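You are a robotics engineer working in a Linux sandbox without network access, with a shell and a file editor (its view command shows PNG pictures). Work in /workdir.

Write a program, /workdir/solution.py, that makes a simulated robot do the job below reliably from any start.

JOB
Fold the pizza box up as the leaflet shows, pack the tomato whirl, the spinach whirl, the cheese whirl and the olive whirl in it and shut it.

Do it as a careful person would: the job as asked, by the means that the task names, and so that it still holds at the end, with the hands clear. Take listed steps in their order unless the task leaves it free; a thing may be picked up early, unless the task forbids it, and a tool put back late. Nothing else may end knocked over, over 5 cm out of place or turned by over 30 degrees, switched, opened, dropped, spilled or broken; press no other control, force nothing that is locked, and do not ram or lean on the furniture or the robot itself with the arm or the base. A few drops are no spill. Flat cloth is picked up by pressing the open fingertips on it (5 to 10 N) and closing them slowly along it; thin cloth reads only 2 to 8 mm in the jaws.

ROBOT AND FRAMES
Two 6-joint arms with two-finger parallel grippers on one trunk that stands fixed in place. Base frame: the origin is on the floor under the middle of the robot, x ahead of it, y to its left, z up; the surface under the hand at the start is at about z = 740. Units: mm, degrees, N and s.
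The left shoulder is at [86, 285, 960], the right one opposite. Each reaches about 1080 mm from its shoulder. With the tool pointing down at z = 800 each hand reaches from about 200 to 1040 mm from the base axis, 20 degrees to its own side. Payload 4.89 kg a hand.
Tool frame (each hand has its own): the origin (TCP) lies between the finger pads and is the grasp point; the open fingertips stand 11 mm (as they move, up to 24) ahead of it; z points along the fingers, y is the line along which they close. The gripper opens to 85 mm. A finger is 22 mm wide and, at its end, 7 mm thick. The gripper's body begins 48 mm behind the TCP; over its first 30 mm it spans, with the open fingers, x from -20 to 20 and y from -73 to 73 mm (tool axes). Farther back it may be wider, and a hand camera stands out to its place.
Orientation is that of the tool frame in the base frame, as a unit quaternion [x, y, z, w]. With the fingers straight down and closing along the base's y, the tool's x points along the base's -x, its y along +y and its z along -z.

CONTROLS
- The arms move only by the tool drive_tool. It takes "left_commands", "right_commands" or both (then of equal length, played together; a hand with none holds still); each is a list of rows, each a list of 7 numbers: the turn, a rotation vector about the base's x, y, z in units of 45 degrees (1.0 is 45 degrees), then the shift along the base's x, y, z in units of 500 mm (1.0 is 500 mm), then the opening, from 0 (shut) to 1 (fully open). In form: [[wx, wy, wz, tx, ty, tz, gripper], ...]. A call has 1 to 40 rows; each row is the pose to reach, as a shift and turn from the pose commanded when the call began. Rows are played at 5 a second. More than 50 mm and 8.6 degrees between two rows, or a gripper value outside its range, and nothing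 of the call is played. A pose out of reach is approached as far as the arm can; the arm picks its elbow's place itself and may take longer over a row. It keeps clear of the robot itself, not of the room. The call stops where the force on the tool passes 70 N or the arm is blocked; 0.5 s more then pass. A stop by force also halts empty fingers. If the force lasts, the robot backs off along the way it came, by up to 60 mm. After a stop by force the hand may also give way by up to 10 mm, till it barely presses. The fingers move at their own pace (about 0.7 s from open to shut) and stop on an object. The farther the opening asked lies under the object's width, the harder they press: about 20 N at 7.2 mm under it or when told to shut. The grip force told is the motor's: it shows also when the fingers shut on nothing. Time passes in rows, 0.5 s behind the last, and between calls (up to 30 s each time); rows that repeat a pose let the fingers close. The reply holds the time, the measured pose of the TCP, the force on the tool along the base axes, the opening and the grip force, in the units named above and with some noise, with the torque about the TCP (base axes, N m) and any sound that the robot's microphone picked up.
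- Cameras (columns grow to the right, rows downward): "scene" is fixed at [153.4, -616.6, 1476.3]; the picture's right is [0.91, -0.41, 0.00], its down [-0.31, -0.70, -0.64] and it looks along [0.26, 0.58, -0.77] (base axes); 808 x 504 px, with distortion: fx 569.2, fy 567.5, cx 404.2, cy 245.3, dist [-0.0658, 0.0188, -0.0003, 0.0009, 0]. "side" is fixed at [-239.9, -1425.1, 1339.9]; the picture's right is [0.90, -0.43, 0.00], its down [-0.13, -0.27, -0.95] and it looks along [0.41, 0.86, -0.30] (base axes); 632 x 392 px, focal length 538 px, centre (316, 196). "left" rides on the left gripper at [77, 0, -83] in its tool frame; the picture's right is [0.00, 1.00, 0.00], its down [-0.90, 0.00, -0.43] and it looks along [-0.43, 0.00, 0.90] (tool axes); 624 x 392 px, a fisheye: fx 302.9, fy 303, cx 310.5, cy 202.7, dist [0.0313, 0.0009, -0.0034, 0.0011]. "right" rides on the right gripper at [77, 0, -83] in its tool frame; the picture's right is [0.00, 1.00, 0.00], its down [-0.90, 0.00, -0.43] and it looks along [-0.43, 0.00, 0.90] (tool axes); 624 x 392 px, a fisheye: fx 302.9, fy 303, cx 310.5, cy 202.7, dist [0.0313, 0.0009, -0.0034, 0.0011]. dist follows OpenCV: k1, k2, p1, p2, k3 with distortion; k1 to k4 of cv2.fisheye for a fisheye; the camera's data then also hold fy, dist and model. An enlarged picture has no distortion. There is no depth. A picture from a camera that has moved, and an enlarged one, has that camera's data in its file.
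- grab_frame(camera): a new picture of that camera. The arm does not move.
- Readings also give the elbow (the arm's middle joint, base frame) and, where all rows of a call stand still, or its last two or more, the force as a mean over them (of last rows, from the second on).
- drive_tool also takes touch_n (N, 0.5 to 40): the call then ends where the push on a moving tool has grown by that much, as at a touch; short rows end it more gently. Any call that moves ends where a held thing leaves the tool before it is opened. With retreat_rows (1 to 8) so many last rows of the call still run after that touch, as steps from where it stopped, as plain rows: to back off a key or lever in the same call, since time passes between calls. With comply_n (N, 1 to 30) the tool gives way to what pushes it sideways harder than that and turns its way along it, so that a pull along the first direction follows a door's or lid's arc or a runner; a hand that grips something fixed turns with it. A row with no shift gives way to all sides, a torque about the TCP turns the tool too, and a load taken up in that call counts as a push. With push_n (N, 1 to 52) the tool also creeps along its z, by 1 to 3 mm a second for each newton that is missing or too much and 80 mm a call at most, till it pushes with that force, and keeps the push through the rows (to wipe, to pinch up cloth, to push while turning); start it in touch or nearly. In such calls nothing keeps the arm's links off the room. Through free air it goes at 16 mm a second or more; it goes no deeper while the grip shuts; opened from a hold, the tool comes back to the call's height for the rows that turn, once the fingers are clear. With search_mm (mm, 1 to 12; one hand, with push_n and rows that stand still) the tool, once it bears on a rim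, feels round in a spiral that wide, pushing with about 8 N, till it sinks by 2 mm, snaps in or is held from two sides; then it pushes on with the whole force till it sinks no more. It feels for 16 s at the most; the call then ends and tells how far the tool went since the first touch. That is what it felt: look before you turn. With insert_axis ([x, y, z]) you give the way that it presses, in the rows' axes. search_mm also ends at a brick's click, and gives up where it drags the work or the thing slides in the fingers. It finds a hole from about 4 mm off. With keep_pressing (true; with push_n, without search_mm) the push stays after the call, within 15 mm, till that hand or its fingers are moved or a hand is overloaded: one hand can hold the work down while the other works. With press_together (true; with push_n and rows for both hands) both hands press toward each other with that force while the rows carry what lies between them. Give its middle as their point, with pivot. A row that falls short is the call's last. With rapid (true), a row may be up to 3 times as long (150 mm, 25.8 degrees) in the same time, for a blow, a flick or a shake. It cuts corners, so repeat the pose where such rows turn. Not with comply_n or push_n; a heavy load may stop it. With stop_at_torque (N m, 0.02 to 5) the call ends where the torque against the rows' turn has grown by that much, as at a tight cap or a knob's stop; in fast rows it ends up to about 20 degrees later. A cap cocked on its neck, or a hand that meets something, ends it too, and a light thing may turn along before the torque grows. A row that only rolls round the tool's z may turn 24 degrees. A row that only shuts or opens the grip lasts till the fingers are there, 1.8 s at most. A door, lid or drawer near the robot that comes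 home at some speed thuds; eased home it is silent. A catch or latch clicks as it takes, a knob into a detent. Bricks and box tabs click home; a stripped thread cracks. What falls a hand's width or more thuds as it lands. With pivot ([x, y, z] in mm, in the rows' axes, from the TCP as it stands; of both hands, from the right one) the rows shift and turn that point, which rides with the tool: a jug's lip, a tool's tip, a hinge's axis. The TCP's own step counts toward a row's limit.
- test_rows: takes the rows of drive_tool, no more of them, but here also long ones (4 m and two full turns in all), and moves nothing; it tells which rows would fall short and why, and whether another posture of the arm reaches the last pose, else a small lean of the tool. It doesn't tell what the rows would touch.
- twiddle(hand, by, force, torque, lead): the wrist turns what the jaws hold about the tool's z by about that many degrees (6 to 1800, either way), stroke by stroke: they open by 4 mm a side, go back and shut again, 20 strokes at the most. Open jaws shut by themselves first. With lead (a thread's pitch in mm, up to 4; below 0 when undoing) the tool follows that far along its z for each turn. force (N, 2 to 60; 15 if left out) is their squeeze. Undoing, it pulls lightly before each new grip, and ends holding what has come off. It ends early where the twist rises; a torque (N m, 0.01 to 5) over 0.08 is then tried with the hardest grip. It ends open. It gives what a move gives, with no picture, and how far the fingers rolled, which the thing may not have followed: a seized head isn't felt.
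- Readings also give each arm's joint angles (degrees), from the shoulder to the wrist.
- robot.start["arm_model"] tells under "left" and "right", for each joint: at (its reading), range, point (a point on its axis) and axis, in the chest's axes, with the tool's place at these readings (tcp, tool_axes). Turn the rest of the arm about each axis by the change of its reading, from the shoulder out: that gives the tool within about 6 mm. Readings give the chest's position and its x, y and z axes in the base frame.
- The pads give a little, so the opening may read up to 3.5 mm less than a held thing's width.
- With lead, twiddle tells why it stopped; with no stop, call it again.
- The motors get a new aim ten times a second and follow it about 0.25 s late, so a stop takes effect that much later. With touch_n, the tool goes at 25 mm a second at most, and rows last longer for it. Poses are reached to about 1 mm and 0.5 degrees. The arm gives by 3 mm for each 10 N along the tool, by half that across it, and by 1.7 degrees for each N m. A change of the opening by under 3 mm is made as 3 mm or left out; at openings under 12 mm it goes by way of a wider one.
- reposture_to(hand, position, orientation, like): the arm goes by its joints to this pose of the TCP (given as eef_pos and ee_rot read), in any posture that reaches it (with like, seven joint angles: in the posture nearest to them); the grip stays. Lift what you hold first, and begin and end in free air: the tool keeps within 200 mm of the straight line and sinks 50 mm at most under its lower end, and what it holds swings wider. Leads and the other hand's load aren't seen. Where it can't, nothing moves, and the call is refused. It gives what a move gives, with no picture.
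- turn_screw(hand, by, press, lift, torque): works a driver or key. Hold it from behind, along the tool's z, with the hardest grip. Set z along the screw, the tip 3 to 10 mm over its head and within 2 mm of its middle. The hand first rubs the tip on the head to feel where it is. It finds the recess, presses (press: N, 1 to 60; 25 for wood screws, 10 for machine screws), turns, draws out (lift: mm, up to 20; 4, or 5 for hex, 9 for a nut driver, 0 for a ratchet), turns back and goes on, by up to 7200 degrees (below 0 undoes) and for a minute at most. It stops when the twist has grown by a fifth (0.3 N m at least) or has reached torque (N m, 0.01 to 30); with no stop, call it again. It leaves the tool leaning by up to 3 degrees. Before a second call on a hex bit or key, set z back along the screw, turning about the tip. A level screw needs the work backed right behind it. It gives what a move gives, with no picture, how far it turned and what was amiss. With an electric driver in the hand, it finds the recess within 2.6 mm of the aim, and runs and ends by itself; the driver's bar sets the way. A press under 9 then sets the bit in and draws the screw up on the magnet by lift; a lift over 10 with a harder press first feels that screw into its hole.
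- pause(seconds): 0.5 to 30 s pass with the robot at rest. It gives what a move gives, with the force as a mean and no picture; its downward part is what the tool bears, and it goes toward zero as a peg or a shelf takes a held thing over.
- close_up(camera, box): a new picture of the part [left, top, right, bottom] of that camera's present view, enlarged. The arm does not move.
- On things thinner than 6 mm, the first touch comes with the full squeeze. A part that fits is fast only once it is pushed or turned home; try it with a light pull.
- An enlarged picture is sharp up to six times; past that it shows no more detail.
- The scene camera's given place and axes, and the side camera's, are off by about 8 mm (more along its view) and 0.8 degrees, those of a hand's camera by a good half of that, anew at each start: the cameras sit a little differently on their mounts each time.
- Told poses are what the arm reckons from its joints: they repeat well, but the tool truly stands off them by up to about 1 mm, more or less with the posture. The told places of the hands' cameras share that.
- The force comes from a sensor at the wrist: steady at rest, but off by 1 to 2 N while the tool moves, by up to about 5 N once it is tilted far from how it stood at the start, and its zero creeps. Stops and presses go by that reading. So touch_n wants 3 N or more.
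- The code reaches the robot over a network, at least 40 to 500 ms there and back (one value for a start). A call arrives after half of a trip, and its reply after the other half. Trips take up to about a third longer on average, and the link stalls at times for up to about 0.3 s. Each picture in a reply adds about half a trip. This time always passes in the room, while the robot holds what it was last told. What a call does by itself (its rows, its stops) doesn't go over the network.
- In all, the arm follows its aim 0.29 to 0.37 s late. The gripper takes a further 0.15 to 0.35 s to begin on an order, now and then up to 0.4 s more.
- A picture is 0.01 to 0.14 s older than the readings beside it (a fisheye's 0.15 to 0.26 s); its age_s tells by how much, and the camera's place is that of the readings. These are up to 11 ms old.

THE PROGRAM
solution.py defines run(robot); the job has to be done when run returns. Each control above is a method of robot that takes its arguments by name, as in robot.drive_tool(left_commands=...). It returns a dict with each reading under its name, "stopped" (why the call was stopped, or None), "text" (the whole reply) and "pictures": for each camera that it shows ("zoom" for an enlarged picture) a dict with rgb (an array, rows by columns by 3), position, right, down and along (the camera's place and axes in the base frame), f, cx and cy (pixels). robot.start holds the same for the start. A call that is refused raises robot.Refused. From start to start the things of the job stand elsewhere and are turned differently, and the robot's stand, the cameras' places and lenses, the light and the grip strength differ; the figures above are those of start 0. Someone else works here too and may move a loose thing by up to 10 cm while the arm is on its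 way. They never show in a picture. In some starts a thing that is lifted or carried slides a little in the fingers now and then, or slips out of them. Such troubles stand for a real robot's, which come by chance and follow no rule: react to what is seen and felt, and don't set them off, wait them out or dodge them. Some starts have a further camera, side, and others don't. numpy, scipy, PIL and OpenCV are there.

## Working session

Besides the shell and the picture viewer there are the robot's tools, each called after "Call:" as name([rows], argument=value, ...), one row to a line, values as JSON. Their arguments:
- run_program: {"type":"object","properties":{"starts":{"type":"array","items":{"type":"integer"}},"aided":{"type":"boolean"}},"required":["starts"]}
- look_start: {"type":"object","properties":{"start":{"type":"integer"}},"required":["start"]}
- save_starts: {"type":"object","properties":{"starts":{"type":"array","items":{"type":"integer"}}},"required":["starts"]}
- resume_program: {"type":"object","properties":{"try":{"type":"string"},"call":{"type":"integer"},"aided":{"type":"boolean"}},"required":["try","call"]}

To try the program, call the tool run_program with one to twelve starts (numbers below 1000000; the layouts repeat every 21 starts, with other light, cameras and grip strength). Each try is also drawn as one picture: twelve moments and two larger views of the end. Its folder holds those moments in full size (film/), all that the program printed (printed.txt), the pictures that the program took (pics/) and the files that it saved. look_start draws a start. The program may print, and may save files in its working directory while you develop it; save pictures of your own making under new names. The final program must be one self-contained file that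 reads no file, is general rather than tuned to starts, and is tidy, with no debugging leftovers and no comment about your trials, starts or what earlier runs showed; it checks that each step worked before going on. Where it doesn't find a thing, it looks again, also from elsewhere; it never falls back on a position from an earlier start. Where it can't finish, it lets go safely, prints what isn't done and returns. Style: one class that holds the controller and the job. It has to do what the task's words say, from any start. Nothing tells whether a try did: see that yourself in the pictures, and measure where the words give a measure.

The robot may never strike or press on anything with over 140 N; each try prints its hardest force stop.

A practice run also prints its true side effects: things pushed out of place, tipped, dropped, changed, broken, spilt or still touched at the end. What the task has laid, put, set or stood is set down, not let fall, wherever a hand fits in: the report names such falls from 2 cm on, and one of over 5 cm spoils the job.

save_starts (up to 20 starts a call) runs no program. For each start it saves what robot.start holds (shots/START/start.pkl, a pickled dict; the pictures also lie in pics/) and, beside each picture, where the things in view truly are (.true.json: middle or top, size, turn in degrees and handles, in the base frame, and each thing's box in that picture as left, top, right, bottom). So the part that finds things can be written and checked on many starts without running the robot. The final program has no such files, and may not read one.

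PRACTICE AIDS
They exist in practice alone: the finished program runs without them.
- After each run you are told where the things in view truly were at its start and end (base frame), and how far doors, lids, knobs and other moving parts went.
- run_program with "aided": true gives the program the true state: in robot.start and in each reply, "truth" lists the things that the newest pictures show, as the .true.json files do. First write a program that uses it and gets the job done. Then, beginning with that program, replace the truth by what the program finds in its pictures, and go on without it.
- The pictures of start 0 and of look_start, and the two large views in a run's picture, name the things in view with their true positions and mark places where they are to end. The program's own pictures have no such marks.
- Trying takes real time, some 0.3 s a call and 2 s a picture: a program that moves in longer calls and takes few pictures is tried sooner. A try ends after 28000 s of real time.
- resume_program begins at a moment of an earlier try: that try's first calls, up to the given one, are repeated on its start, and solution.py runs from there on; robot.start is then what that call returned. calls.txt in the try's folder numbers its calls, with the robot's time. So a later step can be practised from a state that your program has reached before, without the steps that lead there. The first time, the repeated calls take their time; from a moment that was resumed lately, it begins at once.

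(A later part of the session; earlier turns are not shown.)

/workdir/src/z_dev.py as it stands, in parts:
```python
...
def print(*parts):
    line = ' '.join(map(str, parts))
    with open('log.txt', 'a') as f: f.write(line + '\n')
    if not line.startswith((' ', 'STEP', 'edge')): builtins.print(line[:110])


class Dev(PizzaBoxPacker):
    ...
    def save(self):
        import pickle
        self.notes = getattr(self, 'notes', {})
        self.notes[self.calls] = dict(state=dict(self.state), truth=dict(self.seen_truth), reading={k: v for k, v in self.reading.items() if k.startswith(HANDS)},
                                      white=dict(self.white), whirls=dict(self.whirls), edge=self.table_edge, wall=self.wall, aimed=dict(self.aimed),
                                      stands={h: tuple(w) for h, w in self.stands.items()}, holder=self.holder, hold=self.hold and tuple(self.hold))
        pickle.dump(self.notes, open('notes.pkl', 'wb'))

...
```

View /workdir/m.png

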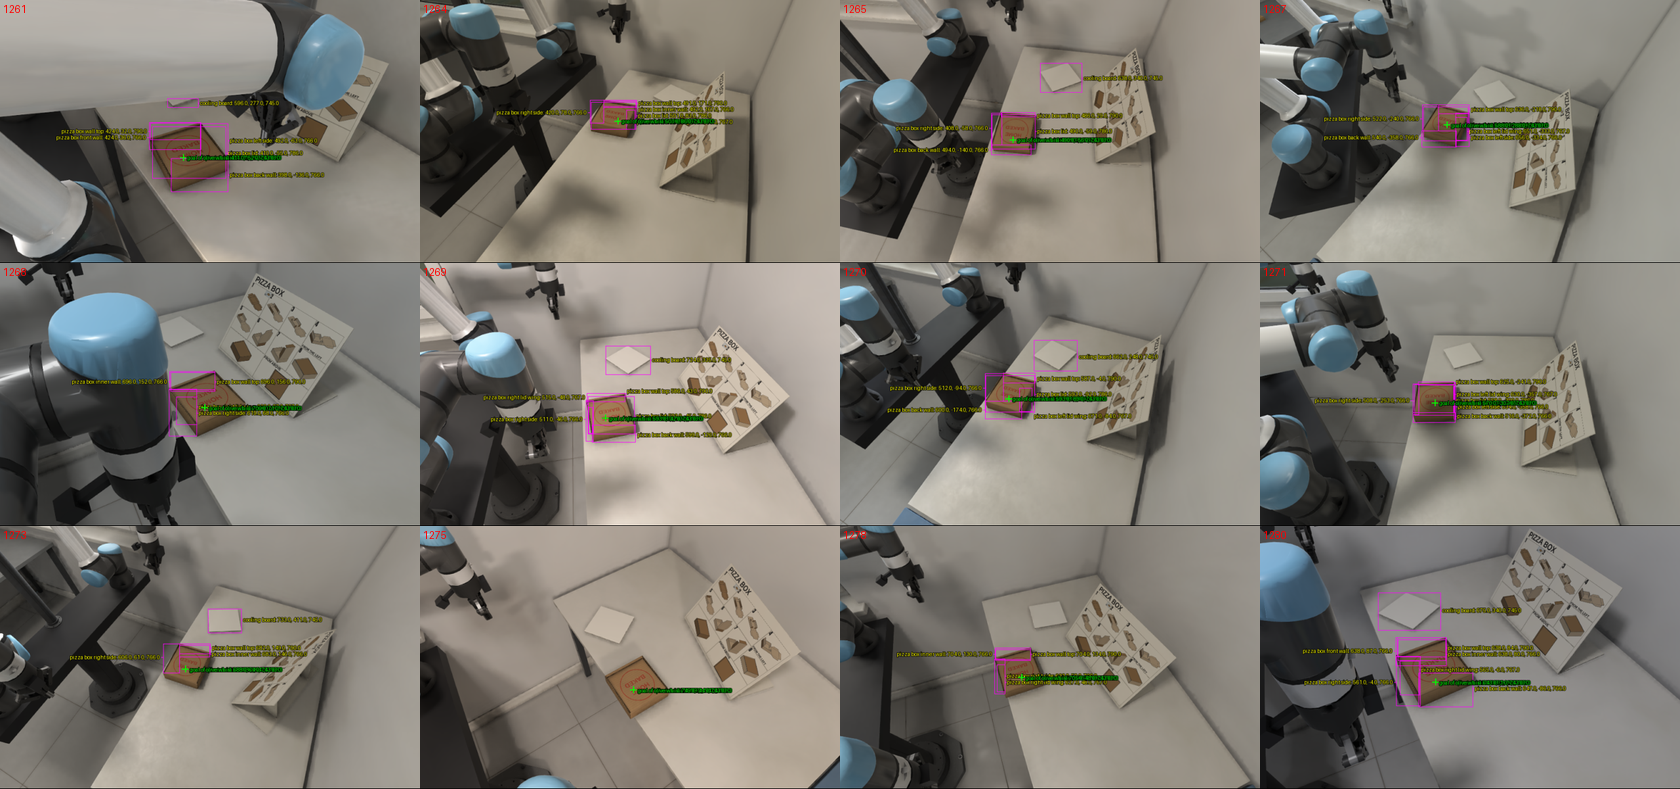

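Call:
run_program(starts=[1260,1262,1263,1266,1272,1274,1276,1277,1279])

```text
start 1260: the program ran to its end; ended at 892 s after 382 calls; force stops 0; side effects: none; picture: runs/088_start1260/film.png
truly, at the start (base frame, mm): pizza box middle [422.0, -52.0, 741.0], turned 170.0 degrees; tomato whirl middle [551.0, 178.0, 761.0], turned -112.0 degrees; pizza box inside top [422.0, -54.0, 743.0], turned 170.0 degrees; spinach whirl middle [583.0, 257.0, 761.0], turned -42.0 degrees; cheese whirl middle [468.0, 211.0, 761.0], turned 28.0 degrees; olive whirl middle [500.0, 291.0, 761.0], turned 98.0 degrees; box leaflet middle [753.0, 11.0, 873.0], turned -91.0 degrees; pizza box left side middle [526.0, -71.0, 741.0], turned to 0.0 degrees (shut 90.0, open 0.0); pizza box left back ear middle [506.0, -180.0, 741.0], turned to 0.0 degrees (shut 90.0, open 0.0); pizza box left front ear middle [546.0, 39.0, 741.0], turned to -0.0 degrees (shut 90.0, open 0.0); cooling board middle [525.0, 234.0, 745.0], turned -112.0 degrees; pizza box back wall middle [402.0, -161.0, 741.0], turned to -0.0 degrees (shut 90.0, open 0.0); pizza box left lid wing middle [477.0, -285.0, 741.0], turned to 0.0 degrees (shut 90.0, open 0.0); pizza box front wall middle [442.0, 57.0, 741.0], turned to -0.0 degrees (shut 90.0, open 0.0); pizza box wall top middle [447.0, 83.0, 741.0], turned to -0.0 degrees (shut 90.0, open 0.0); pizza box inner wall middle [452.0, 110.0, 741.0], turned to 0.0 degrees (shut 90.0, open 0.0)
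truly, at the end (base frame, mm): pizza box middle [416.0, -63.0, 741.0], turned 172.0 degrees; tomato whirl middle [443.0, -101.0, 754.0], turned -155.0 degrees; pizza box inside top [416.0, -64.0, 743.0], turned 172.0 degrees; spinach whirl middle [378.0, -92.0, 754.0], turned -84.0 degrees; cheese whirl middle [455.0, -33.0, 754.0], turned -14.0 degrees; olive whirl middle [387.0, -25.0, 754.0], turned 51.0 degrees; cooling board middle [525.0, 234.0, 745.0], turned -112.0 degrees; pizza box back wall middle [404.0, -148.0, 766.0], turned to 90.7 degrees (shut 90.0, open 0.0); pizza box left back ear middle [459.0, -150.0, 766.0], turned to 96.1 degrees (shut 90.0, open 0.0); pizza box right back ear middle [350.0, -134.0, 766.0], turned to 98.3 degrees (shut 90.0, open 0.0); pizza box lid middle [415.0, -67.0, 786.0], turned to 91.6 degrees (shut 90.0, open 0.0); pizza box left lid wing middle [493.0, -76.0, 767.0], turned to 87.8 degrees (shut 90.0, open 0.0); pizza box left side middle [497.0, -74.0, 766.0], turned to 89.7 degrees (shut 90.0, open 0.0); pizza box right lid wing middle [339.0, -54.0, 767.0], turned to 87.8 degrees (shut 90.0, open 0.0); pizza box wall top middle [427.0, 20.0, 790.0], turned to 90.3 degrees (shut 90.0, open 0.0); pizza box right side middle [335.0, -51.0, 766.0], turned to 89.8 degrees (shut 90.0, open 0.0)
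truly, parts that move: pizza box left side turns from 90 (shut) to 0 (open) degrees: 0 at the start, 0 to 146.7 on the way, 89.7 at the end; pizza box left back ear turns from 90 (shut) to 0 (open) degrees: 0 at the start, -27.9 to 163.1 on the way, 96.1 at the end; pizza box left front ear turns from 90 (shut) to 0 (open) degrees: -0 at the start, -27.9 to 145 on the way, 89.6 at the end; pizza box back wall turns from 90 (shut) to 0 (open) degrees: -0 at the start, -1.2 to 90.7 on the way, 90.7 at the end; pizza box left lid wing turns from 90 (shut) to 0 (open) degrees: 0 at the start, 0 to 99.2 on the way, 87.8 at the end; pizza box front wall turns from 90 (shut) to 0 (open) degrees: -0 at the start, -0.1 to 90.6 on the way, 89.4 at the end; pizza box wall top turns from 90 (shut) to 0 (open) degrees: -0 at the start, -0 to 96 on the way, 90.3 at the end; pizza box inner wall turns from 90 (shut) to 0 (open) degrees: 0 at the start, 0 to 107.8 on the way, 88.8 at the end
olive whirl: it does not stay in the fingers
The box is folded, packed and shut.

start 1262: the program ran to its end; ended at 698 s after 346 calls; force stops 0; side effects: none; picture: runs/088_start1262/film.png
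truly, at the start (base frame, mm): pizza box middle [733.0, 12.0, 741.0], turned -168.0 degrees; tomato whirl middle [816.0, 433.0, 761.0], turned 30.0 degrees; pizza box inside top [733.0, 10.0, 743.0], turned -168.0 degrees; spinach whirl middle [742.0, 391.0, 761.0], turned 100.0 degrees; cheese whirl middle [861.0, 355.0, 761.0], turned 170.0 degrees; olive whirl middle [786.0, 313.0, 761.0], turned -120.0 degrees; pizza box right side middle [630.0, -10.0, 741.0], turned to 0.0 degrees (shut 90.0, open 0.0); pizza box right back ear middle [653.0, -118.0, 741.0], turned to 0.0 degrees (shut 90.0, open 0.0); pizza box right front ear middle [606.0, 100.0, 741.0], turned to -0.0 degrees (shut 90.0, open 0.0); pizza box back wall middle [756.0, -96.0, 741.0], turned to -0.0 degrees (shut 90.0, open 0.0); pizza box right lid wing middle [686.0, -223.0, 741.0], turned to 0.0 degrees (shut 90.0, open 0.0); pizza box front wall middle [710.0, 120.0, 741.0], turned to -0.0 degrees (shut 90.0, open 0.0); cooling board middle [801.0, 373.0, 745.0], turned 30.0 degrees; pizza box inner wall middle [698.0, 173.0, 741.0], turned to 0.0 degrees (shut 90.0, open 0.0); pizza box wall top middle [704.0, 147.0, 741.0], turned to -0.0 degrees (shut 90.0, open 0.0); pizza box lid middle [779.0, -200.0, 741.0], turned to 0.0 degrees (shut 90.0, open 0.0)
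truly, at the end (base frame, mm): pizza box middle [679.0, 14.0, 741.0], turned -176.0 degrees; tomato whirl middle [716.0, -15.0, 754.0], turned -16.0 degrees; pizza box inside top [679.0, 12.0, 743.0], turned -176.0 degrees; spinach whirl middle [649.0, -22.0, 754.0], turned 55.0 degrees; cheese whirl middle [710.0, 50.0, 754.0], turned 124.0 degrees; olive whirl middle [646.0, 43.0, 754.0], turned -166.0 degrees; pizza box right front ear middle [621.0, 93.0, 766.0], turned to 89.6 degrees (shut 90.0, open 0.0); pizza box wall top middle [673.0, 97.0, 790.0], turned to 90.3 degrees (shut 90.0, open 0.0); pizza box right back ear middle [631.0, -70.0, 766.0], turned to 96.7 degrees (shut 90.0, open 0.0); pizza box front wall middle [673.0, 100.0, 766.0], turned to 89.4 degrees (shut 90.0, open 0.0); pizza box inner wall middle [673.0, 93.0, 766.0], turned to 88.8 degrees (shut 90.0, open 0.0); pizza box lid flap middle [674.0, 89.0, 763.0], turned to 91.1 degrees (shut 90.0, open 0.0)
truly, parts that move: pizza box right side turns from 90 (shut) to 0 (open) degrees: 0 at the start, 0 to 146.7 on the way, 89.7 at the end; pizza box right back ear turns from 90 (shut) to 0 (open) degrees: 0 at the start, -27.9 to 165.5 on the way, 96.7 at the end; pizza box right front ear turns from 90 (shut) to 0 (open) degrees: -0 at the start, -27.9 to 144.2 on the way, 89.6 at the end; pizza box back wall turns from 90 (shut) to 0 (open) degrees: -0 at the start, -1.3 to 90.7 on the way, 90.7 at the end; pizza box right lid wing turns from 90 (shut) to 0 (open) degrees: 0 at the start, -0.2 to 102 on the way, 87.8 at the end; pizza box front wall turns from 90 (shut) to 0 (open) degrees: -0 at the start, -0.1 to 90.6 on the way, 89.4 at the end; pizza box inner wall turns from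 90 (shut) to 0 (open) degrees: 0 at the start, 0 to 108.2 on the way, 88.8 at the end; pizza box wall top turns from 90 (shut) to 0 (open) degrees: -0 at the start, -0 to 96.5 on the way, 90.3 at the end
The box is folded, packed and shut.

start 1263: the program ran to its end; ended at 707 s after 346 calls; force stops 0; side effects: none; picture: runs/088_start1263/film.png
truly, at the start (base frame, mm): pizza box middle [777.0, -61.0, 741.0], turned 178.0 degrees; tomato whirl middle [718.0, 378.0, 761.0], turned 106.0 degrees; pizza box inside top [777.0, -63.0, 743.0], turned 178.0 degrees; spinach whirl middle [742.0, 295.0, 761.0], turned 176.0 degrees; cheese whirl middle [805.0, 403.0, 761.0], turned -114.0 degrees; olive whirl middle [829.0, 321.0, 761.0], turned -44.0 degrees; cooling board middle [773.0, 349.0, 745.0], turned 106.0 degrees; pizza box right back ear middle [669.0, -168.0, 741.0], turned to 0.0 degrees (shut 90.0, open 0.0); pizza box right side middle [672.0, -58.0, 741.0], turned to 0.0 degrees (shut 90.0, open 0.0); pizza box right lid wing middle [676.0, -278.0, 741.0], turned to 0.0 degrees (shut 90.0, open 0.0); pizza box back wall middle [774.0, -172.0, 741.0], turned to -0.0 degrees (shut 90.0, open 0.0); pizza box right front ear middle [675.0, 54.0, 741.0], turned to -0.0 degrees (shut 90.0, open 0.0); pizza box lid middle [771.0, -277.0, 741.0], turned to 0.0 degrees (shut 90.0, open 0.0); pizza box inner wall middle [782.0, 104.0, 741.0], turned to 0.0 degrees (shut 90.0, open 0.0); pizza box front wall middle [781.0, 50.0, 741.0], turned to -0.0 degrees (shut 90.0, open 0.0); pizza box wall top middle [781.0, 77.0, 741.0], turned to -0.0 degrees (shut 90.0, open 0.0)
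truly, at the end (base frame, mm): pizza box middle [643.0, -59.0, 741.0], turned -176.0 degrees; tomato whirl middle [679.0, -91.0, 754.0], turned 62.0 degrees; pizza box inside top [643.0, -61.0, 743.0], turned -176.0 degrees; spinach whirl middle [613.0, -95.0, 754.0], turned 131.0 degrees; cheese whirl middle [673.0, -25.0, 754.0], turned -177.0 degrees; olive whirl middle [610.0, -32.0, 754.0], turned -86.0 degrees; pizza box right back ear middle [593.0, -142.0, 766.0], turned to 97.9 degrees (shut 90.0, open 0.0); pizza box back wall middle [649.0, -145.0, 766.0], turned to 90.6 degrees (shut 90.0, open 0.0); pizza box right lid wing middle [566.0, -66.0, 767.0], turned to 87.8 degrees (shut 90.0, open 0.0); pizza box right side middle [562.0, -64.0, 766.0], turned to 89.7 degrees (shut 90.0, open 0.0); pizza box lid middle [643.0, -63.0, 786.0], turned to 91.7 degrees (shut 90.0, open 0.0); pizza box left back ear middle [703.0, -136.0, 766.0], turned to 94.6 degrees (shut 90.0, open 0.0); pizza box right front ear middle [585.0, 21.0, 766.0], turned to 89.6 degrees (shut 90.0, open 0.0); pizza box wall top middle [637.0, 24.0, 790.0], turned to 89.7 degrees (shut 90.0, open 0.0)
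truly, parts that move: pizza box right back ear turns from 90 (shut) to 0 (open) degrees: 0 at the start, -29.4 to 167.6 on the way, 97.9 at the end; pizza box right side turns from 90 (shut) to 0 (open) degrees: 0 at the start, 0 to 147.1 on the way, 89.7 at the end; pizza box right lid wing turns from 90 (shut) to 0 (open) degrees: 0 at the start, 0 to 104.1 on the way, 87.8 at the end; pizza box back wall turns from 90 (shut) to 0 (open) degrees: -0 at the start, -0.9 to 90.7 on the way, 90.6 at the end; pizza box right front ear turns from 90 (shut) to 0 (open) degrees: -0 at the start, -29.4 to 148.1 on the way, 89.6 at the end; pizza box lid turns from 90 (shut) to 0 (open) degrees: 0 at the start, -3.2 to 91.7 on the way, 91.7 at the end; pizza box inner wall turns from 90 (shut) to 0 (open) degrees: 0 at the start, 0 to 108 on the way, 89.5 at the end; pizza box front wall turns from 90 (shut) to 0 (open) degrees: -0 at the start, -0 to 90.6 on the way, 89.4 at the end
The box is folded, packed and shut.

start 1266: the program ran to its end; ended at 826 s after 370 calls; force stops 0; side effects: none; picture: runs/088_start1266/film.png
truly, at the start (base frame, mm): pizza box middle [736.0, -52.0, 741.0], turned -170.0 degrees; tomato whirl middle [765.0, 239.0, 761.0], turned -80.0 degrees; pizza box inside top [737.0, -53.0, 743.0], turned -170.0 degrees; spinach whirl middle [750.0, 324.0, 761.0], turned -10.0 degrees; cheese whirl middle [676.0, 224.0, 761.0], turned 60.0 degrees; olive whirl middle [662.0, 308.0, 761.0], turned 130.0 degrees; pizza box right side middle [632.0, -70.0, 741.0], turned to 0.0 degrees (shut 90.0, open 0.0); pizza box right front ear middle [613.0, 41.0, 741.0], turned to -0.0 degrees (shut 90.0, open 0.0); pizza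 box right back ear middle [652.0, -179.0, 741.0], turned to 0.0 degrees (shut 90.0, open 0.0); pizza box front wall middle [717.0, 57.0, 741.0], turned to -0.0 degrees (shut 90.0, open 0.0); pizza box wall top middle [712.0, 84.0, 741.0], turned to -0.0 degrees (shut 90.0, open 0.0); pizza box back wall middle [756.0, -161.0, 741.0], turned to -0.0 degrees (shut 90.0, open 0.0); pizza box inner wall middle [708.0, 111.0, 741.0], turned to 0.0 degrees (shut 90.0, open 0.0); pizza box right lid wing middle [680.0, -285.0, 741.0], turned to 0.0 degrees (shut 90.0, open 0.0); cooling board middle [713.0, 274.0, 745.0], turned -80.0 degrees; pizza box left side middle [840.0, -33.0, 741.0], turned to 0.0 degrees (shut 90.0, open 0.0)
truly, at the end (base frame, mm): pizza box middle [592.0, -61.0, 741.0], turned -175.0 degrees; tomato whirl middle [628.0, -92.0, 754.0], turned -145.0 degrees; pizza box inside top [592.0, -63.0, 743.0], turned -175.0 degrees; spinach whirl middle [563.0, -99.0, 754.0], turned -145.0 degrees; cheese whirl middle [623.0, -25.0, 754.0], turned -5.0 degrees; olive whirl middle [556.0, -30.0, 754.0], turned 85.0 degrees; pizza box right back ear middle [544.0, -146.0, 766.0], turned to 94.8 degrees (shut 90.0, open 0.0); pizza box back wall middle [599.0, -147.0, 766.0], turned to 90.6 degrees (shut 90.0, open 0.0); pizza box right lid wing middle [514.0, -69.0, 767.0], turned to 87.8 degrees (shut 90.0, open 0.0); pizza box right side middle [510.0, -68.0, 766.0], turned to 89.6 degrees (shut 90.0, open 0.0); pizza box lid middle [592.0, -66.0, 786.0], turned to 91.7 degrees (shut 90.0, open 0.0); pizza box left back ear middle [653.0, -137.0, 766.0], turned to 94.9 degrees (shut 90.0, open 0.0); cooling board middle [713.0, 274.0, 745.0], turned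 -80.0 degrees; pizza box wall top middle [585.0, 22.0, 790.0], turned to 89.9 degrees (shut 90.0, open 0.0); pizza box right front ear middle [533.0, 18.0, 766.0], turned to 89.6 degrees (shut 90.0, open 0.0); pizza box front wall middle [585.0, 25.0, 766.0], turned to 89.4 degrees (shut 90.0, open 0.0)
truly, parts that move: pizza box right side turns from 90 (shut) to 0 (open) degrees: 0 at the start, 0 to 146.7 on the way, 89.6 at the end; pizza box right front ear turns from 90 (shut) to 0 (open) degrees: -0 at the start, -27.9 to 146.3 on the way, 89.6 at the end; pizza box right back ear turns from 90 (shut) to 0 (open) degrees: 0 at the start, -27.9 to 161.5 on the way, 94.8 at the end; pizza box front wall turns from 90 (shut) to 0 (open) degrees: -0 at the start, -0.1 to 90.6 on the way, 89.4 at the end; pizza box wall top turns from 90 (shut) to 0 (open) degrees: -0 at the start, -0 to 96.5 on the way, 89.9 at the end; pizza box back wall turns from 90 (shut) to 0 (open) degrees: -0 at the start, -0.5 to 90.7 on the way, 90.6 at the end; pizza box inner wall turns from 90 (shut) to 0 (open) degrees: 0 at the start, 0 to 110.7 on the way, 89.2 at the end; pizza box right lid wing turns from 90 (shut) to 0 (open) degrees: 0 at the start, 0 to 105.5 on the way, 87.8 at the end
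spinach whirl: it does not stay in the fingers
The box is folded, packed and shut.

start 1272: the program ran to its end; ended at 777 s after 406 calls; force stops 0; side effects: none; picture: runs/088_start1272/film.png
truly, at the start (base frame, mm): pizza box middle [721.0, -32.0, 741.0], turned -155.0 degrees; tomato whirl middle [914.0, 277.0, 761.0], turned -67.0 degrees; pizza box inside top [721.0, -34.0, 743.0], turned -155.0 degrees; spinach whirl middle [881.0, 356.0, 761.0], turned 3.0 degrees; cheese whirl middle [831.0, 242.0, 761.0], turned 73.0 degrees; olive whirl middle [798.0, 322.0, 761.0], turned 143.0 degrees; pizza box right side middle [625.0, -77.0, 741.0], turned to 0.0 degrees (shut 90.0, open 0.0); pizza box right back ear middle [672.0, -177.0, 741.0], turned to 0.0 degrees (shut 90.0, open 0.0); pizza box right front ear middle [577.0, 25.0, 741.0], turned to -0.0 degrees (shut 90.0, open 0.0); pizza box back wall middle [768.0, -132.0, 741.0], turned to -0.0 degrees (shut 90.0, open 0.0); pizza box right lid wing middle [727.0, -271.0, 741.0], turned to 0.0 degrees (shut 90.0, open 0.0); pizza box front wall middle [674.0, 68.0, 741.0], turned to -0.0 degrees (shut 90.0, open 0.0); pizza box lid middle [813.0, -228.0, 741.0], turned to 0.0 degrees (shut 90.0, open 0.0); pizza box wall top middle [662.0, 93.0, 741.0], turned to -0.0 degrees (shut 90.0, open 0.0); pizza box inner wall middle [650.0, 117.0, 741.0], turned to 0.0 degrees (shut 90.0, open 0.0); pizza box left side middle [816.0, 13.0, 741.0], turned to 0.0 degrees (shut 90.0, open 0.0)
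truly, at the end (base frame, mm): pizza box middle [703.0, -27.0, 741.0], turned 173.0 degrees; tomato whirl middle [732.0, -65.0, 754.0], turned -166.0 degrees; pizza box inside top [703.0, -29.0, 743.0], turned 173.0 degrees; spinach whirl middle [666.0, -57.0, 754.0], turned -40.0 degrees; cheese whirl middle [741.0, 3.0, 754.0], turned 27.0 degrees; olive whirl middle [676.0, 10.0, 754.0], turned 94.0 degrees; pizza box right back ear middle [639.0, -101.0, 766.0], turned to 93.6 degrees (shut 90.0, open 0.0); pizza box back wall middle [693.0, -113.0, 766.0], turned to 90.6 degrees (shut 90.0, open 0.0); pizza box right front ear middle [661.0, 62.0, 766.0], turned to 89.6 degrees (shut 90.0, open 0.0)
truly, parts that move: pizza box right side turns from 90 (shut) to 0 (open) degrees: 0 at the start, 0 to 147.6 on the way, 89.6 at the end; pizza box right back ear turns from 90 (shut) to 0 (open) degrees: 0 at the start, -31.5 to 160.6 on the way, 93.6 at the end; pizza box right front ear turns from 90 (shut) to 0 (open) degrees: -0 at the start, -31.6 to 146 on the way, 89.6 at the end; pizza box back wall turns from 90 (shut) to 0 (open) degrees: -0 at the start, -0.8 to 90.7 on the way, 90.6 at the end; pizza box right lid wing turns from 90 (shut) to 0 (open) degrees: 0 at the start, 0 to 104.2 on the way, 87.8 at the end; pizza box front wall turns from 90 (shut) to 0 (open) degrees: -0 at the start, -0.1 to 90.6 on the way, 89.4 at the end; pizza box lid turns from 90 (shut) to 0 (open) degrees: 0 at the start, -4.4 to 91.7 on the way, 91.7 at the end; pizza box wall top turns from 90 (shut) to 0 (open) degrees: -0 at the start, -0 to 96.5 on the way, 90.1 at the end
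back wall raised: the right hand does not feel what it should
olive whirl: it does not stay in the fingers
The box is folded, packed and shut.

start 1274: the program ran to its end; ended at 714 s after 359 calls; force stops 0; side effects: none; picture: runs/088_start1274/film.png
truly, at the start (base frame, mm): pizza box middle [681.0, -12.0, 741.0], turned 151.0 degrees; tomato whirl middle [730.0, 374.0, 761.0], turned 27.0 degrees; pizza box inside top [680.0, -13.0, 743.0], turned 151.0 degrees; spinach whirl middle [654.0, 335.0, 761.0], turned 97.0 degrees; cheese whirl middle [771.0, 293.0, 761.0], turned 167.0 degrees; olive whirl middle [694.0, 255.0, 761.0], turned -123.0 degrees; pizza box right back ear middle [535.0, -57.0, 741.0], turned to 0.0 degrees (shut 90.0, open 0.0); pizza box back wall middle [627.0, -109.0, 741.0], turned to -0.0 degrees (shut 90.0, open 0.0); pizza box right side middle [588.0, 39.0, 741.0], turned to 0.0 degrees (shut 90.0, open 0.0); pizza box right lid wing middle [491.0, -157.0, 741.0], turned to 0.0 degrees (shut 90.0, open 0.0); pizza box lid middle [576.0, -201.0, 741.0], turned to 0.0 degrees (shut 90.0, open 0.0); pizza box left back ear middle [720.0, -159.0, 741.0], turned to 0.0 degrees (shut 90.0, open 0.0); pizza box right front ear middle [643.0, 138.0, 741.0], turned to -0.0 degrees (shut 90.0, open 0.0); pizza box left side middle [773.0, -63.0, 741.0], turned to 0.0 degrees (shut 90.0, open 0.0); pizza box front wall middle [734.0, 85.0, 741.0], turned to -0.0 degrees (shut 90.0, open 0.0); pizza box left lid wing middle [658.0, -250.0, 741.0], turned to 0.0 degrees (shut 90.0, open 0.0)
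truly, at the end (base frame, mm): pizza box middle [595.0, -18.0, 741.0], turned -179.0 degrees; tomato whirl middle [629.0, -54.0, 754.0], turned -20.0 degrees; pizza box inside top [595.0, -20.0, 743.0], turned -179.0 degrees; spinach whirl middle [563.0, -54.0, 754.0], turned 52.0 degrees; cheese whirl middle [629.0, 14.0, 754.0], turned 121.0 degrees; olive whirl middle [563.0, 12.0, 754.0], turned -170.0 degrees; pizza box right back ear middle [541.0, -100.0, 766.0], turned to 94.9 degrees (shut 90.0, open 0.0); pizza box back wall middle [596.0, -104.0, 766.0], turned to 90.7 degrees (shut 90.0, open 0.0); pizza box right front ear middle [541.0, 64.0, 766.0], turned to 89.6 degrees (shut 90.0, open 0.0); pizza box wall top middle [593.0, 65.0, 790.0], turned to 90.3 degrees (shut 90.0, open 0.0); cooling board middle [712.0, 314.0, 745.0], turned 27.0 degrees; pizza box front wall middle [593.0, 69.0, 766.0], turned to 89.4 degrees (shut 90.0, open 0.0); pizza box inner wall middle [593.0, 62.0, 766.0], turned to 88.9 degrees (shut 90.0, open 0.0); pizza box right lid wing middle [517.0, -21.0, 767.0], turned to 87.8 degrees (shut 90.0, open 0.0); pizza box right side middle [513.0, -19.0, 766.0], turned to 89.6 degrees (shut 90.0, open 0.0); pizza box lid flap middle [594.0, 57.0, 763.0], turned to 91.1 degrees (shut 90.0, open 0.0)
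truly, parts that move: pizza box right back ear turns from 90 (shut) to 0 (open) degrees: 0 at the start, -27.9 to 162.3 on the way, 94.9 at the end; pizza box back wall turns from 90 (shut) to 0 (open) degrees: -0 at the start, -1.4 to 90.7 on the way, 90.7 at the end; pizza box right side turns from 90 (shut) to 0 (open) degrees: 0 at the start, 0 to 146.6 on the way, 89.6 at the end; pizza box right lid wing turns from 90 (shut) to 0 (open) degrees: 0 at the start, -0.1 to 101.8 on the way, 87.8 at the end; pizza box lid turns from 90 (shut) to 0 (open) degrees: 0 at the start, -4.8 to 91.7 on the way, 91.7 at the end; pizza box left back ear turns from 90 (shut) to 0 (open) degrees: 0 at the start, -27.9 to 163.5 on the way, 95.6 at the end; pizza box right front ear turns from 90 (shut) to 0 (open) degrees: -0 at the start, -27.9 to 145.9 on the way, 89.6 at the end; pizza box left side turns from 90 (shut) to 0 (open) degrees: 0 at the start, 0 to 146.5 on the way, 89.7 at the end
The box is folded, packed and shut.

start 1276: the program ran to its end; ended at 835 s after 374 calls; force stops 0; side effects: none; picture: runs/088_start1276/film.png
truly, at the start (base frame, mm): pizza box middle [759.0, 5.0, 741.0], turned -175.0 degrees; tomato whirl middle [810.0, 313.0, 761.0], turned -172.0 degrees; pizza box inside top [759.0, 3.0, 743.0], turned -175.0 degrees; spinach whirl middle [895.0, 325.0, 761.0], turned -102.0 degrees; cheese whirl middle [798.0, 402.0, 761.0], turned -32.0 degrees; olive whirl middle [883.0, 414.0, 761.0], turned 38.0 degrees; pizza box right back ear middle [663.0, -113.0, 741.0], turned to 0.0 degrees (shut 90.0, open 0.0); pizza box right side middle [654.0, -4.0, 741.0], turned to 0.0 degrees (shut 90.0, open 0.0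); cooling board middle [847.0, 363.0, 745.0], turned -172.0 degrees; pizza box right lid wing middle [681.0, -221.0, 741.0], turned to 0.0 degrees (shut 90.0, open 0.0); pizza box inner wall middle [746.0, 170.0, 741.0], turned to 0.0 degrees (shut 90.0, open 0.0); pizza box back wall middle [768.0, -105.0, 741.0], turned to -0.0 degrees (shut 90.0, open 0.0); pizza box wall top middle [748.0, 143.0, 741.0], turned to -0.0 degrees (shut 90.0, open 0.0); pizza box right front ear middle [645.0, 108.0, 741.0], turned to -0.0 degrees (shut 90.0, open 0.0); pizza box lid middle [776.0, -211.0, 741.0], turned to 0.0 degrees (shut 90.0, open 0.0); pizza box front wall middle [750.0, 115.0, 741.0], turned to -0.0 degrees (shut 90.0, open 0.0)
truly, at the end (base frame, mm): pizza box middle [699.0, 10.0, 741.0], turned -174.0 degrees; tomato whirl middle [736.0, -22.0, 754.0], turned 143.0 degrees; pizza box inside top [699.0, 8.0, 743.0], turned -174.0 degrees; spinach whirl middle [672.0, -30.0, 754.0], turned -147.0 degrees; cheese whirl middle [731.0, 45.0, 754.0], turned -98.0 degrees; olive whirl middle [664.0, 38.0, 754.0], turned -24.0 degrees; pizza box right front ear middle [638.0, 87.0, 766.0], turned to 89.6 degrees (shut 90.0, open 0.0); pizza box wall top middle [690.0, 93.0, 790.0], turned to 90.4 degrees (shut 90.0, open 0.0); pizza box right back ear middle [654.0, -77.0, 766.0], turned to 93.4 degrees (shut 90.0, open 0.0); pizza box front wall middle [690.0, 96.0, 766.0], turned to 89.4 degrees (shut 90.0, open 0.0)
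truly, parts that move: pizza box right back ear turns from 90 (shut) to 0 (open) degrees: 0 at the start, -27.3 to 159.3 on the way, 93.4 at the end; pizza box right side turns from 90 (shut) to 0 (open) degrees: 0 at the start, 0 to 146 on the way, 89.6 at the end; pizza box right lid wing turns from 90 (shut) to 0 (open) degrees: 0 at the start, 0 to 103.6 on the way, 87.8 at the end; pizza box inner wall turns from 90 (shut) to 0 (open) degrees: 0 at the start, 0 to 107.1 on the way, 88.8 at the end; pizza box back wall turns from 90 (shut) to 0 (open) degrees: -0 at the start, -1.4 to 90.7 on the way, 90.6 at the end; pizza box wall top turns from 90 (shut) to 0 (open) degrees: -0 at the start, -0.1 to 96.5 on the way, 90.4 at the end; pizza box right front ear turns from 90 (shut) to 0 (open) degrees: -0 at the start, -27.3 to 148.5 on the way, 89.6 at the end; pizza box lid turns from 90 (shut) to 0 (open) degrees: 0 at the start, -4.6 to 91.7 on the way, 91.7 at the end
The box is folded, packed and shut.

start 1277: the program ran to its end; ended at 741 s after 344 calls; force stops 0; side effects: none; picture: runs/088_start1277/film.png
truly, at the start (base frame, mm): pizza box middle [837.0, -73.0, 741.0], turned 138.0 degrees; tomato whirl middle [753.0, 244.0, 761.0], turned -2.0 degrees; pizza box inside top [836.0, -74.0, 743.0], turned 138.0 degrees; spinach whirl middle [667.0, 246.0, 761.0], turned 68.0 degrees; cheese whirl middle [751.0, 154.0, 761.0], turned 138.0 degrees; olive whirl middle [665.0, 156.0, 761.0], turned -152.0 degrees; pizza box right lid wing middle [620.0, -172.0, 741.0], turned to 0.0 degrees (shut 90.0, open 0.0); cooling board middle [709.0, 200.0, 745.0], turned -2.0 degrees; pizza box right back ear middle [685.0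, -85.0, 741.0], turned to 0.0 degrees (shut 90.0, open 0.0); pizza box lid middle [693.0, -234.0, 741.0], turned to 0.0 degrees (shut 90.0, open 0.0); pizza box back wall middle [763.0, -156.0, 741.0], turned to -0.0 degrees (shut 90.0, open 0.0); pizza box lid flap middle [625.0, -309.0, 741.0], turned to 0.0 degrees (shut 90.0, open 0.0); pizza box right side middle [759.0, -2.0, 741.0], turned to 0.0 degrees (shut 90.0, open 0.0); pizza box left lid wing middle [762.0, -300.0, 741.0], turned to 0.0 degrees (shut 90.0, open 0.0); pizza box left back ear middle [842.0, -226.0, 741.0], turned to 0.0 degrees (shut 90.0, open 0.0); pizza box left side middle [916.0, -144.0, 741.0], turned to 0.0 degrees (shut 90.0, open 0.0)
truly, at the end (base frame, mm): pizza box middle [648.0, -138.0, 741.0], turned -174.0 degrees; tomato whirl middle [687.0, -167.0, 754.0], turned -45.0 degrees; pizza box inside top [649.0, -140.0, 743.0], turned -174.0 degrees; spinach whirl middle [622.0, -177.0, 754.0], turned 26.0 degrees; cheese whirl middle [680.0, -104.0, 754.0], turned 96.0 degrees; olive whirl middle [617.0, -111.0, 754.0], turned 165.0 degrees; pizza box right back ear middle [603.0, -226.0, 766.0], turned to 92.5 degrees (shut 90.0, open 0.0); pizza box right lid wing middle [571.0, -149.0, 767.0], turned to 87.8 degrees (shut 90.0, open 0.0); pizza box right side middle [567.0, -147.0, 766.0], turned to 89.5 degrees (shut 90.0, open 0.0); pizza box back wall middle [658.0, -224.0, 766.0], turned to 90.4 degrees (shut 90.0, open 0.0); pizza box lid middle [649.0, -143.0, 786.0], turned to 91.9 degrees (shut 90.0, open 0.0); pizza box left back ear middle [712.0, -212.0, 766.0], turned to 96.6 degrees (shut 90.0, open 0.0); pizza box right front ear middle [587.0, -61.0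, 766.0], turned to 89.6 degrees (shut 90.0, open 0.0); pizza box wall top middle [639.0, -55.0, 790.0], turned to 90.4 degrees (shut 90.0, open 0.0); cooling board middle [709.0, 200.0, 745.0], turned -2.0 degrees; pizza box lid flap middle [640.0, -63.0, 763.0], turned to 90.9 degrees (shut 90.0, open 0.0)
truly, parts that move: pizza box right lid wing turns from 90 (shut) to 0 (open) degrees: 0 at the start, 0 to 110.3 on the way, 87.8 at the end; pizza box right back ear turns from 90 (shut) to 0 (open) degrees: 0 at the start, -28.5 to 158.1 on the way, 92.5 at the end; pizza box lid turns from 90 (shut) to 0 (open) degrees: 0 at the start, -4.8 to 91.9 on the way, 91.9 at the end; pizza box back wall turns from 90 (shut) to 0 (open) degrees: -0 at the start, -1.4 to 90.6 on the way, 90.4 at the end; pizza box lid flap turns from 90 (shut) to 0 (open) degrees: 0 at the start, 0 to 154.8 on the way, 90.9 at the end; pizza box right side turns from 90 (shut) to 0 (open) degrees: 0 at the start, 0 to 146.9 on the way, 89.5 at the end; pizza box left lid wing turns from 90 (shut) to 0 (open) degrees: 0 at the start, 0 to 101.6 on the way, 87.8 at the end; pizza box left back ear turns from 90 (shut) to 0 (open) degrees: 0 at the start, -26.1 to 165.1 on the way, 96.6 at the end
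The box is folded, packed and shut.

start 1279: the program ran to its end; ended at 893 s after 381 calls; force stops 0; side effects: none; picture: runs/088_start1279/film.png
truly, at the start (base frame, mm): pizza box middle [761.0, 21.0, 741.0], turned 161.0 degrees; tomato whirl middle [832.0, 294.0, 761.0], turned -143.0 degrees; pizza box inside top [761.0, 19.0, 743.0], turned 161.0 degrees; spinach whirl middle [901.0, 346.0, 761.0], turned -73.0 degrees; cheese whirl middle [778.0, 366.0, 761.0], turned -3.0 degrees; olive whirl middle [846.0, 418.0, 761.0], turned 67.0 degrees; pizza box right back ear middle [626.0, -49.0, 741.0], turned to 0.0 degrees (shut 90.0, open 0.0); pizza box right lid wing middle [599.0, -155.0, 741.0], turned to 0.0 degrees (shut 90.0, open 0.0); pizza box right front ear middle [698.0, 162.0, 741.0], turned to -0.0 degrees (shut 90.0, open 0.0); pizza box lid middle [691.0, -184.0, 741.0], turned to 0.0 degrees (shut 90.0, open 0.0); pizza box back wall middle [725.0, -84.0, 741.0], turned to -0.0 degrees (shut 90.0, open 0.0); pizza box right side middle [662.0, 55.0, 741.0], turned to 0.0 degrees (shut 90.0, open 0.0); pizza box lid flap middle [658.0, -279.0, 741.0], turned to 0.0 degrees (shut 90.0, open 0.0); cooling board middle [839.0, 356.0, 745.0], turned -143.0 degrees; pizza box inner wall middle [815.0, 177.0, 741.0], turned to 0.0 degrees (shut 90.0, open 0.0); pizza box wall top middle [807.0, 151.0, 741.0], turned to -0.0 degrees (shut 90.0, open 0.0)
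truly, at the end (base frame, mm): pizza box middle [702.0, 11.0, 741.0], turned -178.0 degrees; tomato whirl middle [737.0, -24.0, 754.0], turned 172.0 degrees; pizza box inside top [702.0, 9.0, 743.0], turned -178.0 degrees; spinach whirl middle [672.0, -26.0, 754.0], turned -118.0 degrees; cheese whirl middle [736.0, 45.0, 754.0], turned -49.0 degrees; olive whirl middle [668.0, 43.0, 754.0], turned 2.0 degrees; pizza box right front ear middle [647.0, 92.0, 766.0], turned to 89.6 degrees (shut 90.0, open 0.0); pizza box right back ear middle [650.0, -72.0, 766.0], turned to 95.9 degrees (shut 90.0, open 0.0); pizza box wall top middle [699.0, 94.0, 790.0], turned to 89.7 degrees (shut 90.0, open 0.0)
truly, parts that move: pizza box right back ear turns from 90 (shut) to 0 (open) degrees: 0 at the start, -26.4 to 163.5 on the way, 95.9 at the end; pizza box right lid wing turns from 90 (shut) to 0 (open) degrees: 0 at the start, 0 to 104.3 on the way, 87.8 at the end; pizza box right front ear turns from 90 (shut) to 0 (open) degrees: -0 at the start, -26.5 to 149.8 on the way, 89.6 at the end; pizza box lid turns from 90 (shut) to 0 (open) degrees: 0 at the start, -3.7 to 91.7 on the way, 91.7 at the end; pizza box back wall turns from 90 (shut) to 0 (open) degrees: -0 at the start, -0.8 to 90.7 on the way, 90.6 at the end; pizza box right side turns from 90 (shut) to 0 (open) degrees: 0 at the start, 0 to 145.6 on the way, 89.7 at the end; pizza box lid flap turns from 90 (shut) to 0 (open) degrees: 0 at the start, 0 to 155.9 on the way, 91.8 at the end; pizza box inner wall turns from 90 (shut) to 0 (open) degrees: 0 at the start, 0 to 108.6 on the way, 89.4 at the end
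The box is folded, packed and shut.
```

```bash
cd /workdir; for r in runs/08[678]_start*; do cmp -s $r/solution.py solution.py || echo "DIFFERS $r"; done; grep -H -v "^The box is folded" runs/08[678]_start*/printed.txt; grep -l "The box is folded" runs/08[678]_start*/printed.txt | wc -l; echo "--- leftovers:"; grep -nE "open\(|pickle|truth|imwrite|\.save\(|TODO|trial|start [0-9]|layout|debug" solution.py; grep -n "print(" solution.py; grep -c "^class" solution.py; python - <<'EOF'
import glob,ast,re
from PIL import Image, ImageDraw
s=open('/workdir/solution.py').read(); t=ast.parse(s)
names=[n.name for n in ast.walk(t) if isinstance(n,(ast.FunctionDef,ast.ClassDef))]+[a.asname or a.name for n in ast.walk(t) if isinstance(n,(ast.Import,ast.ImportFrom)) for a in n.names]+re.findall(r'\b[A-Z][A-Z_]{2,}\b',s)
print('unused:',sorted({n for n in names if len(re.findall(r'\b'+n+r'\b',s))<2}))
runs=sorted(glob.glob('/workdir/runs/088_start*'))
W=Image.new('RGB',(3*480,3*300))
for i,r in enumerate(runs):
    im=Image.open(sorted(glob.glob(r+'/film/*.png'))[-1]).convert('RGB').resize((480,300),Image.LANCZOS)
    ImageDraw.Draw(im).text((3,3),r[-4:],fill=(255,0,0)); W.paste(im,(i%3*480,i//3*300))
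W.save('/workdir/m.png')
EOF
```

```text
runs/087_start1265/printed.txt:far side: the left hand does not feel what it should
runs/087_start1273/printed.txt:far side: the left hand does not feel what it should
runs/087_start1273/printed.txt:spinach whirl: it does not stay in the fingers
runs/088_start1260/printed.txt:olive whirl: it does not stay in the fingers
runs/088_start1266/printed.txt:spinach whirl: it does not stay in the fingers
runs/088_start1272/printed.txt:back wall raised: the right hand does not feel what it should
runs/088_start1272/printed.txt:olive whirl: it does not stay in the fingers
23
--- leftovers:
1219:            print(f'{what}: {trouble}')
1424:                print(f'{name}: {trouble}\nNot done: {", ".join(name for name, _ in tasks[index:])}.')
1427:            print('The box is folded, packed and shut.')
3
unused: ['MORPH_CLOSE', '__init__', 'run']
```

View /workdir/m.png

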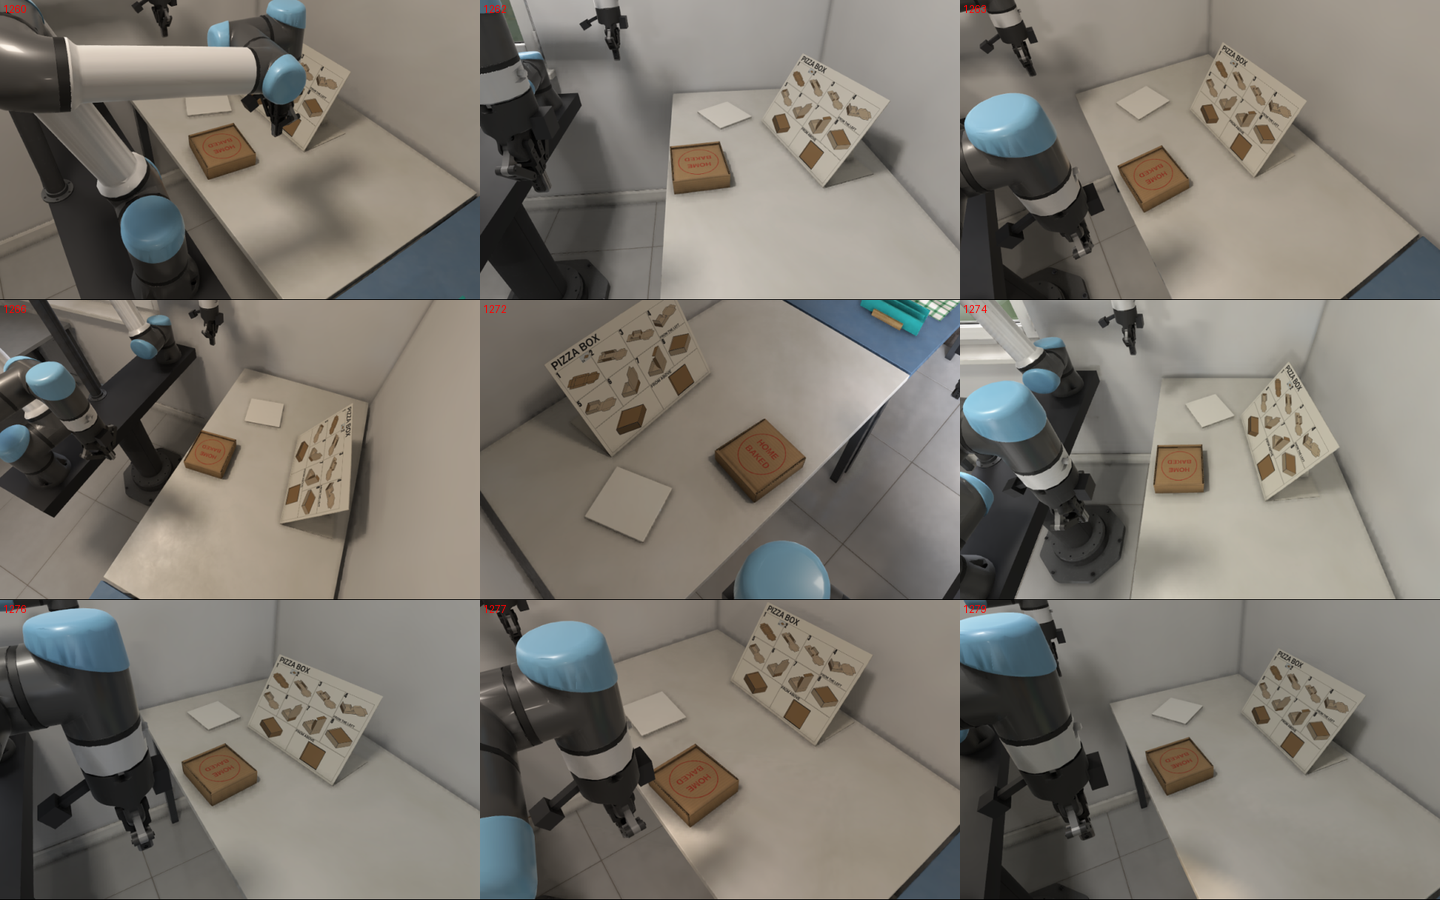

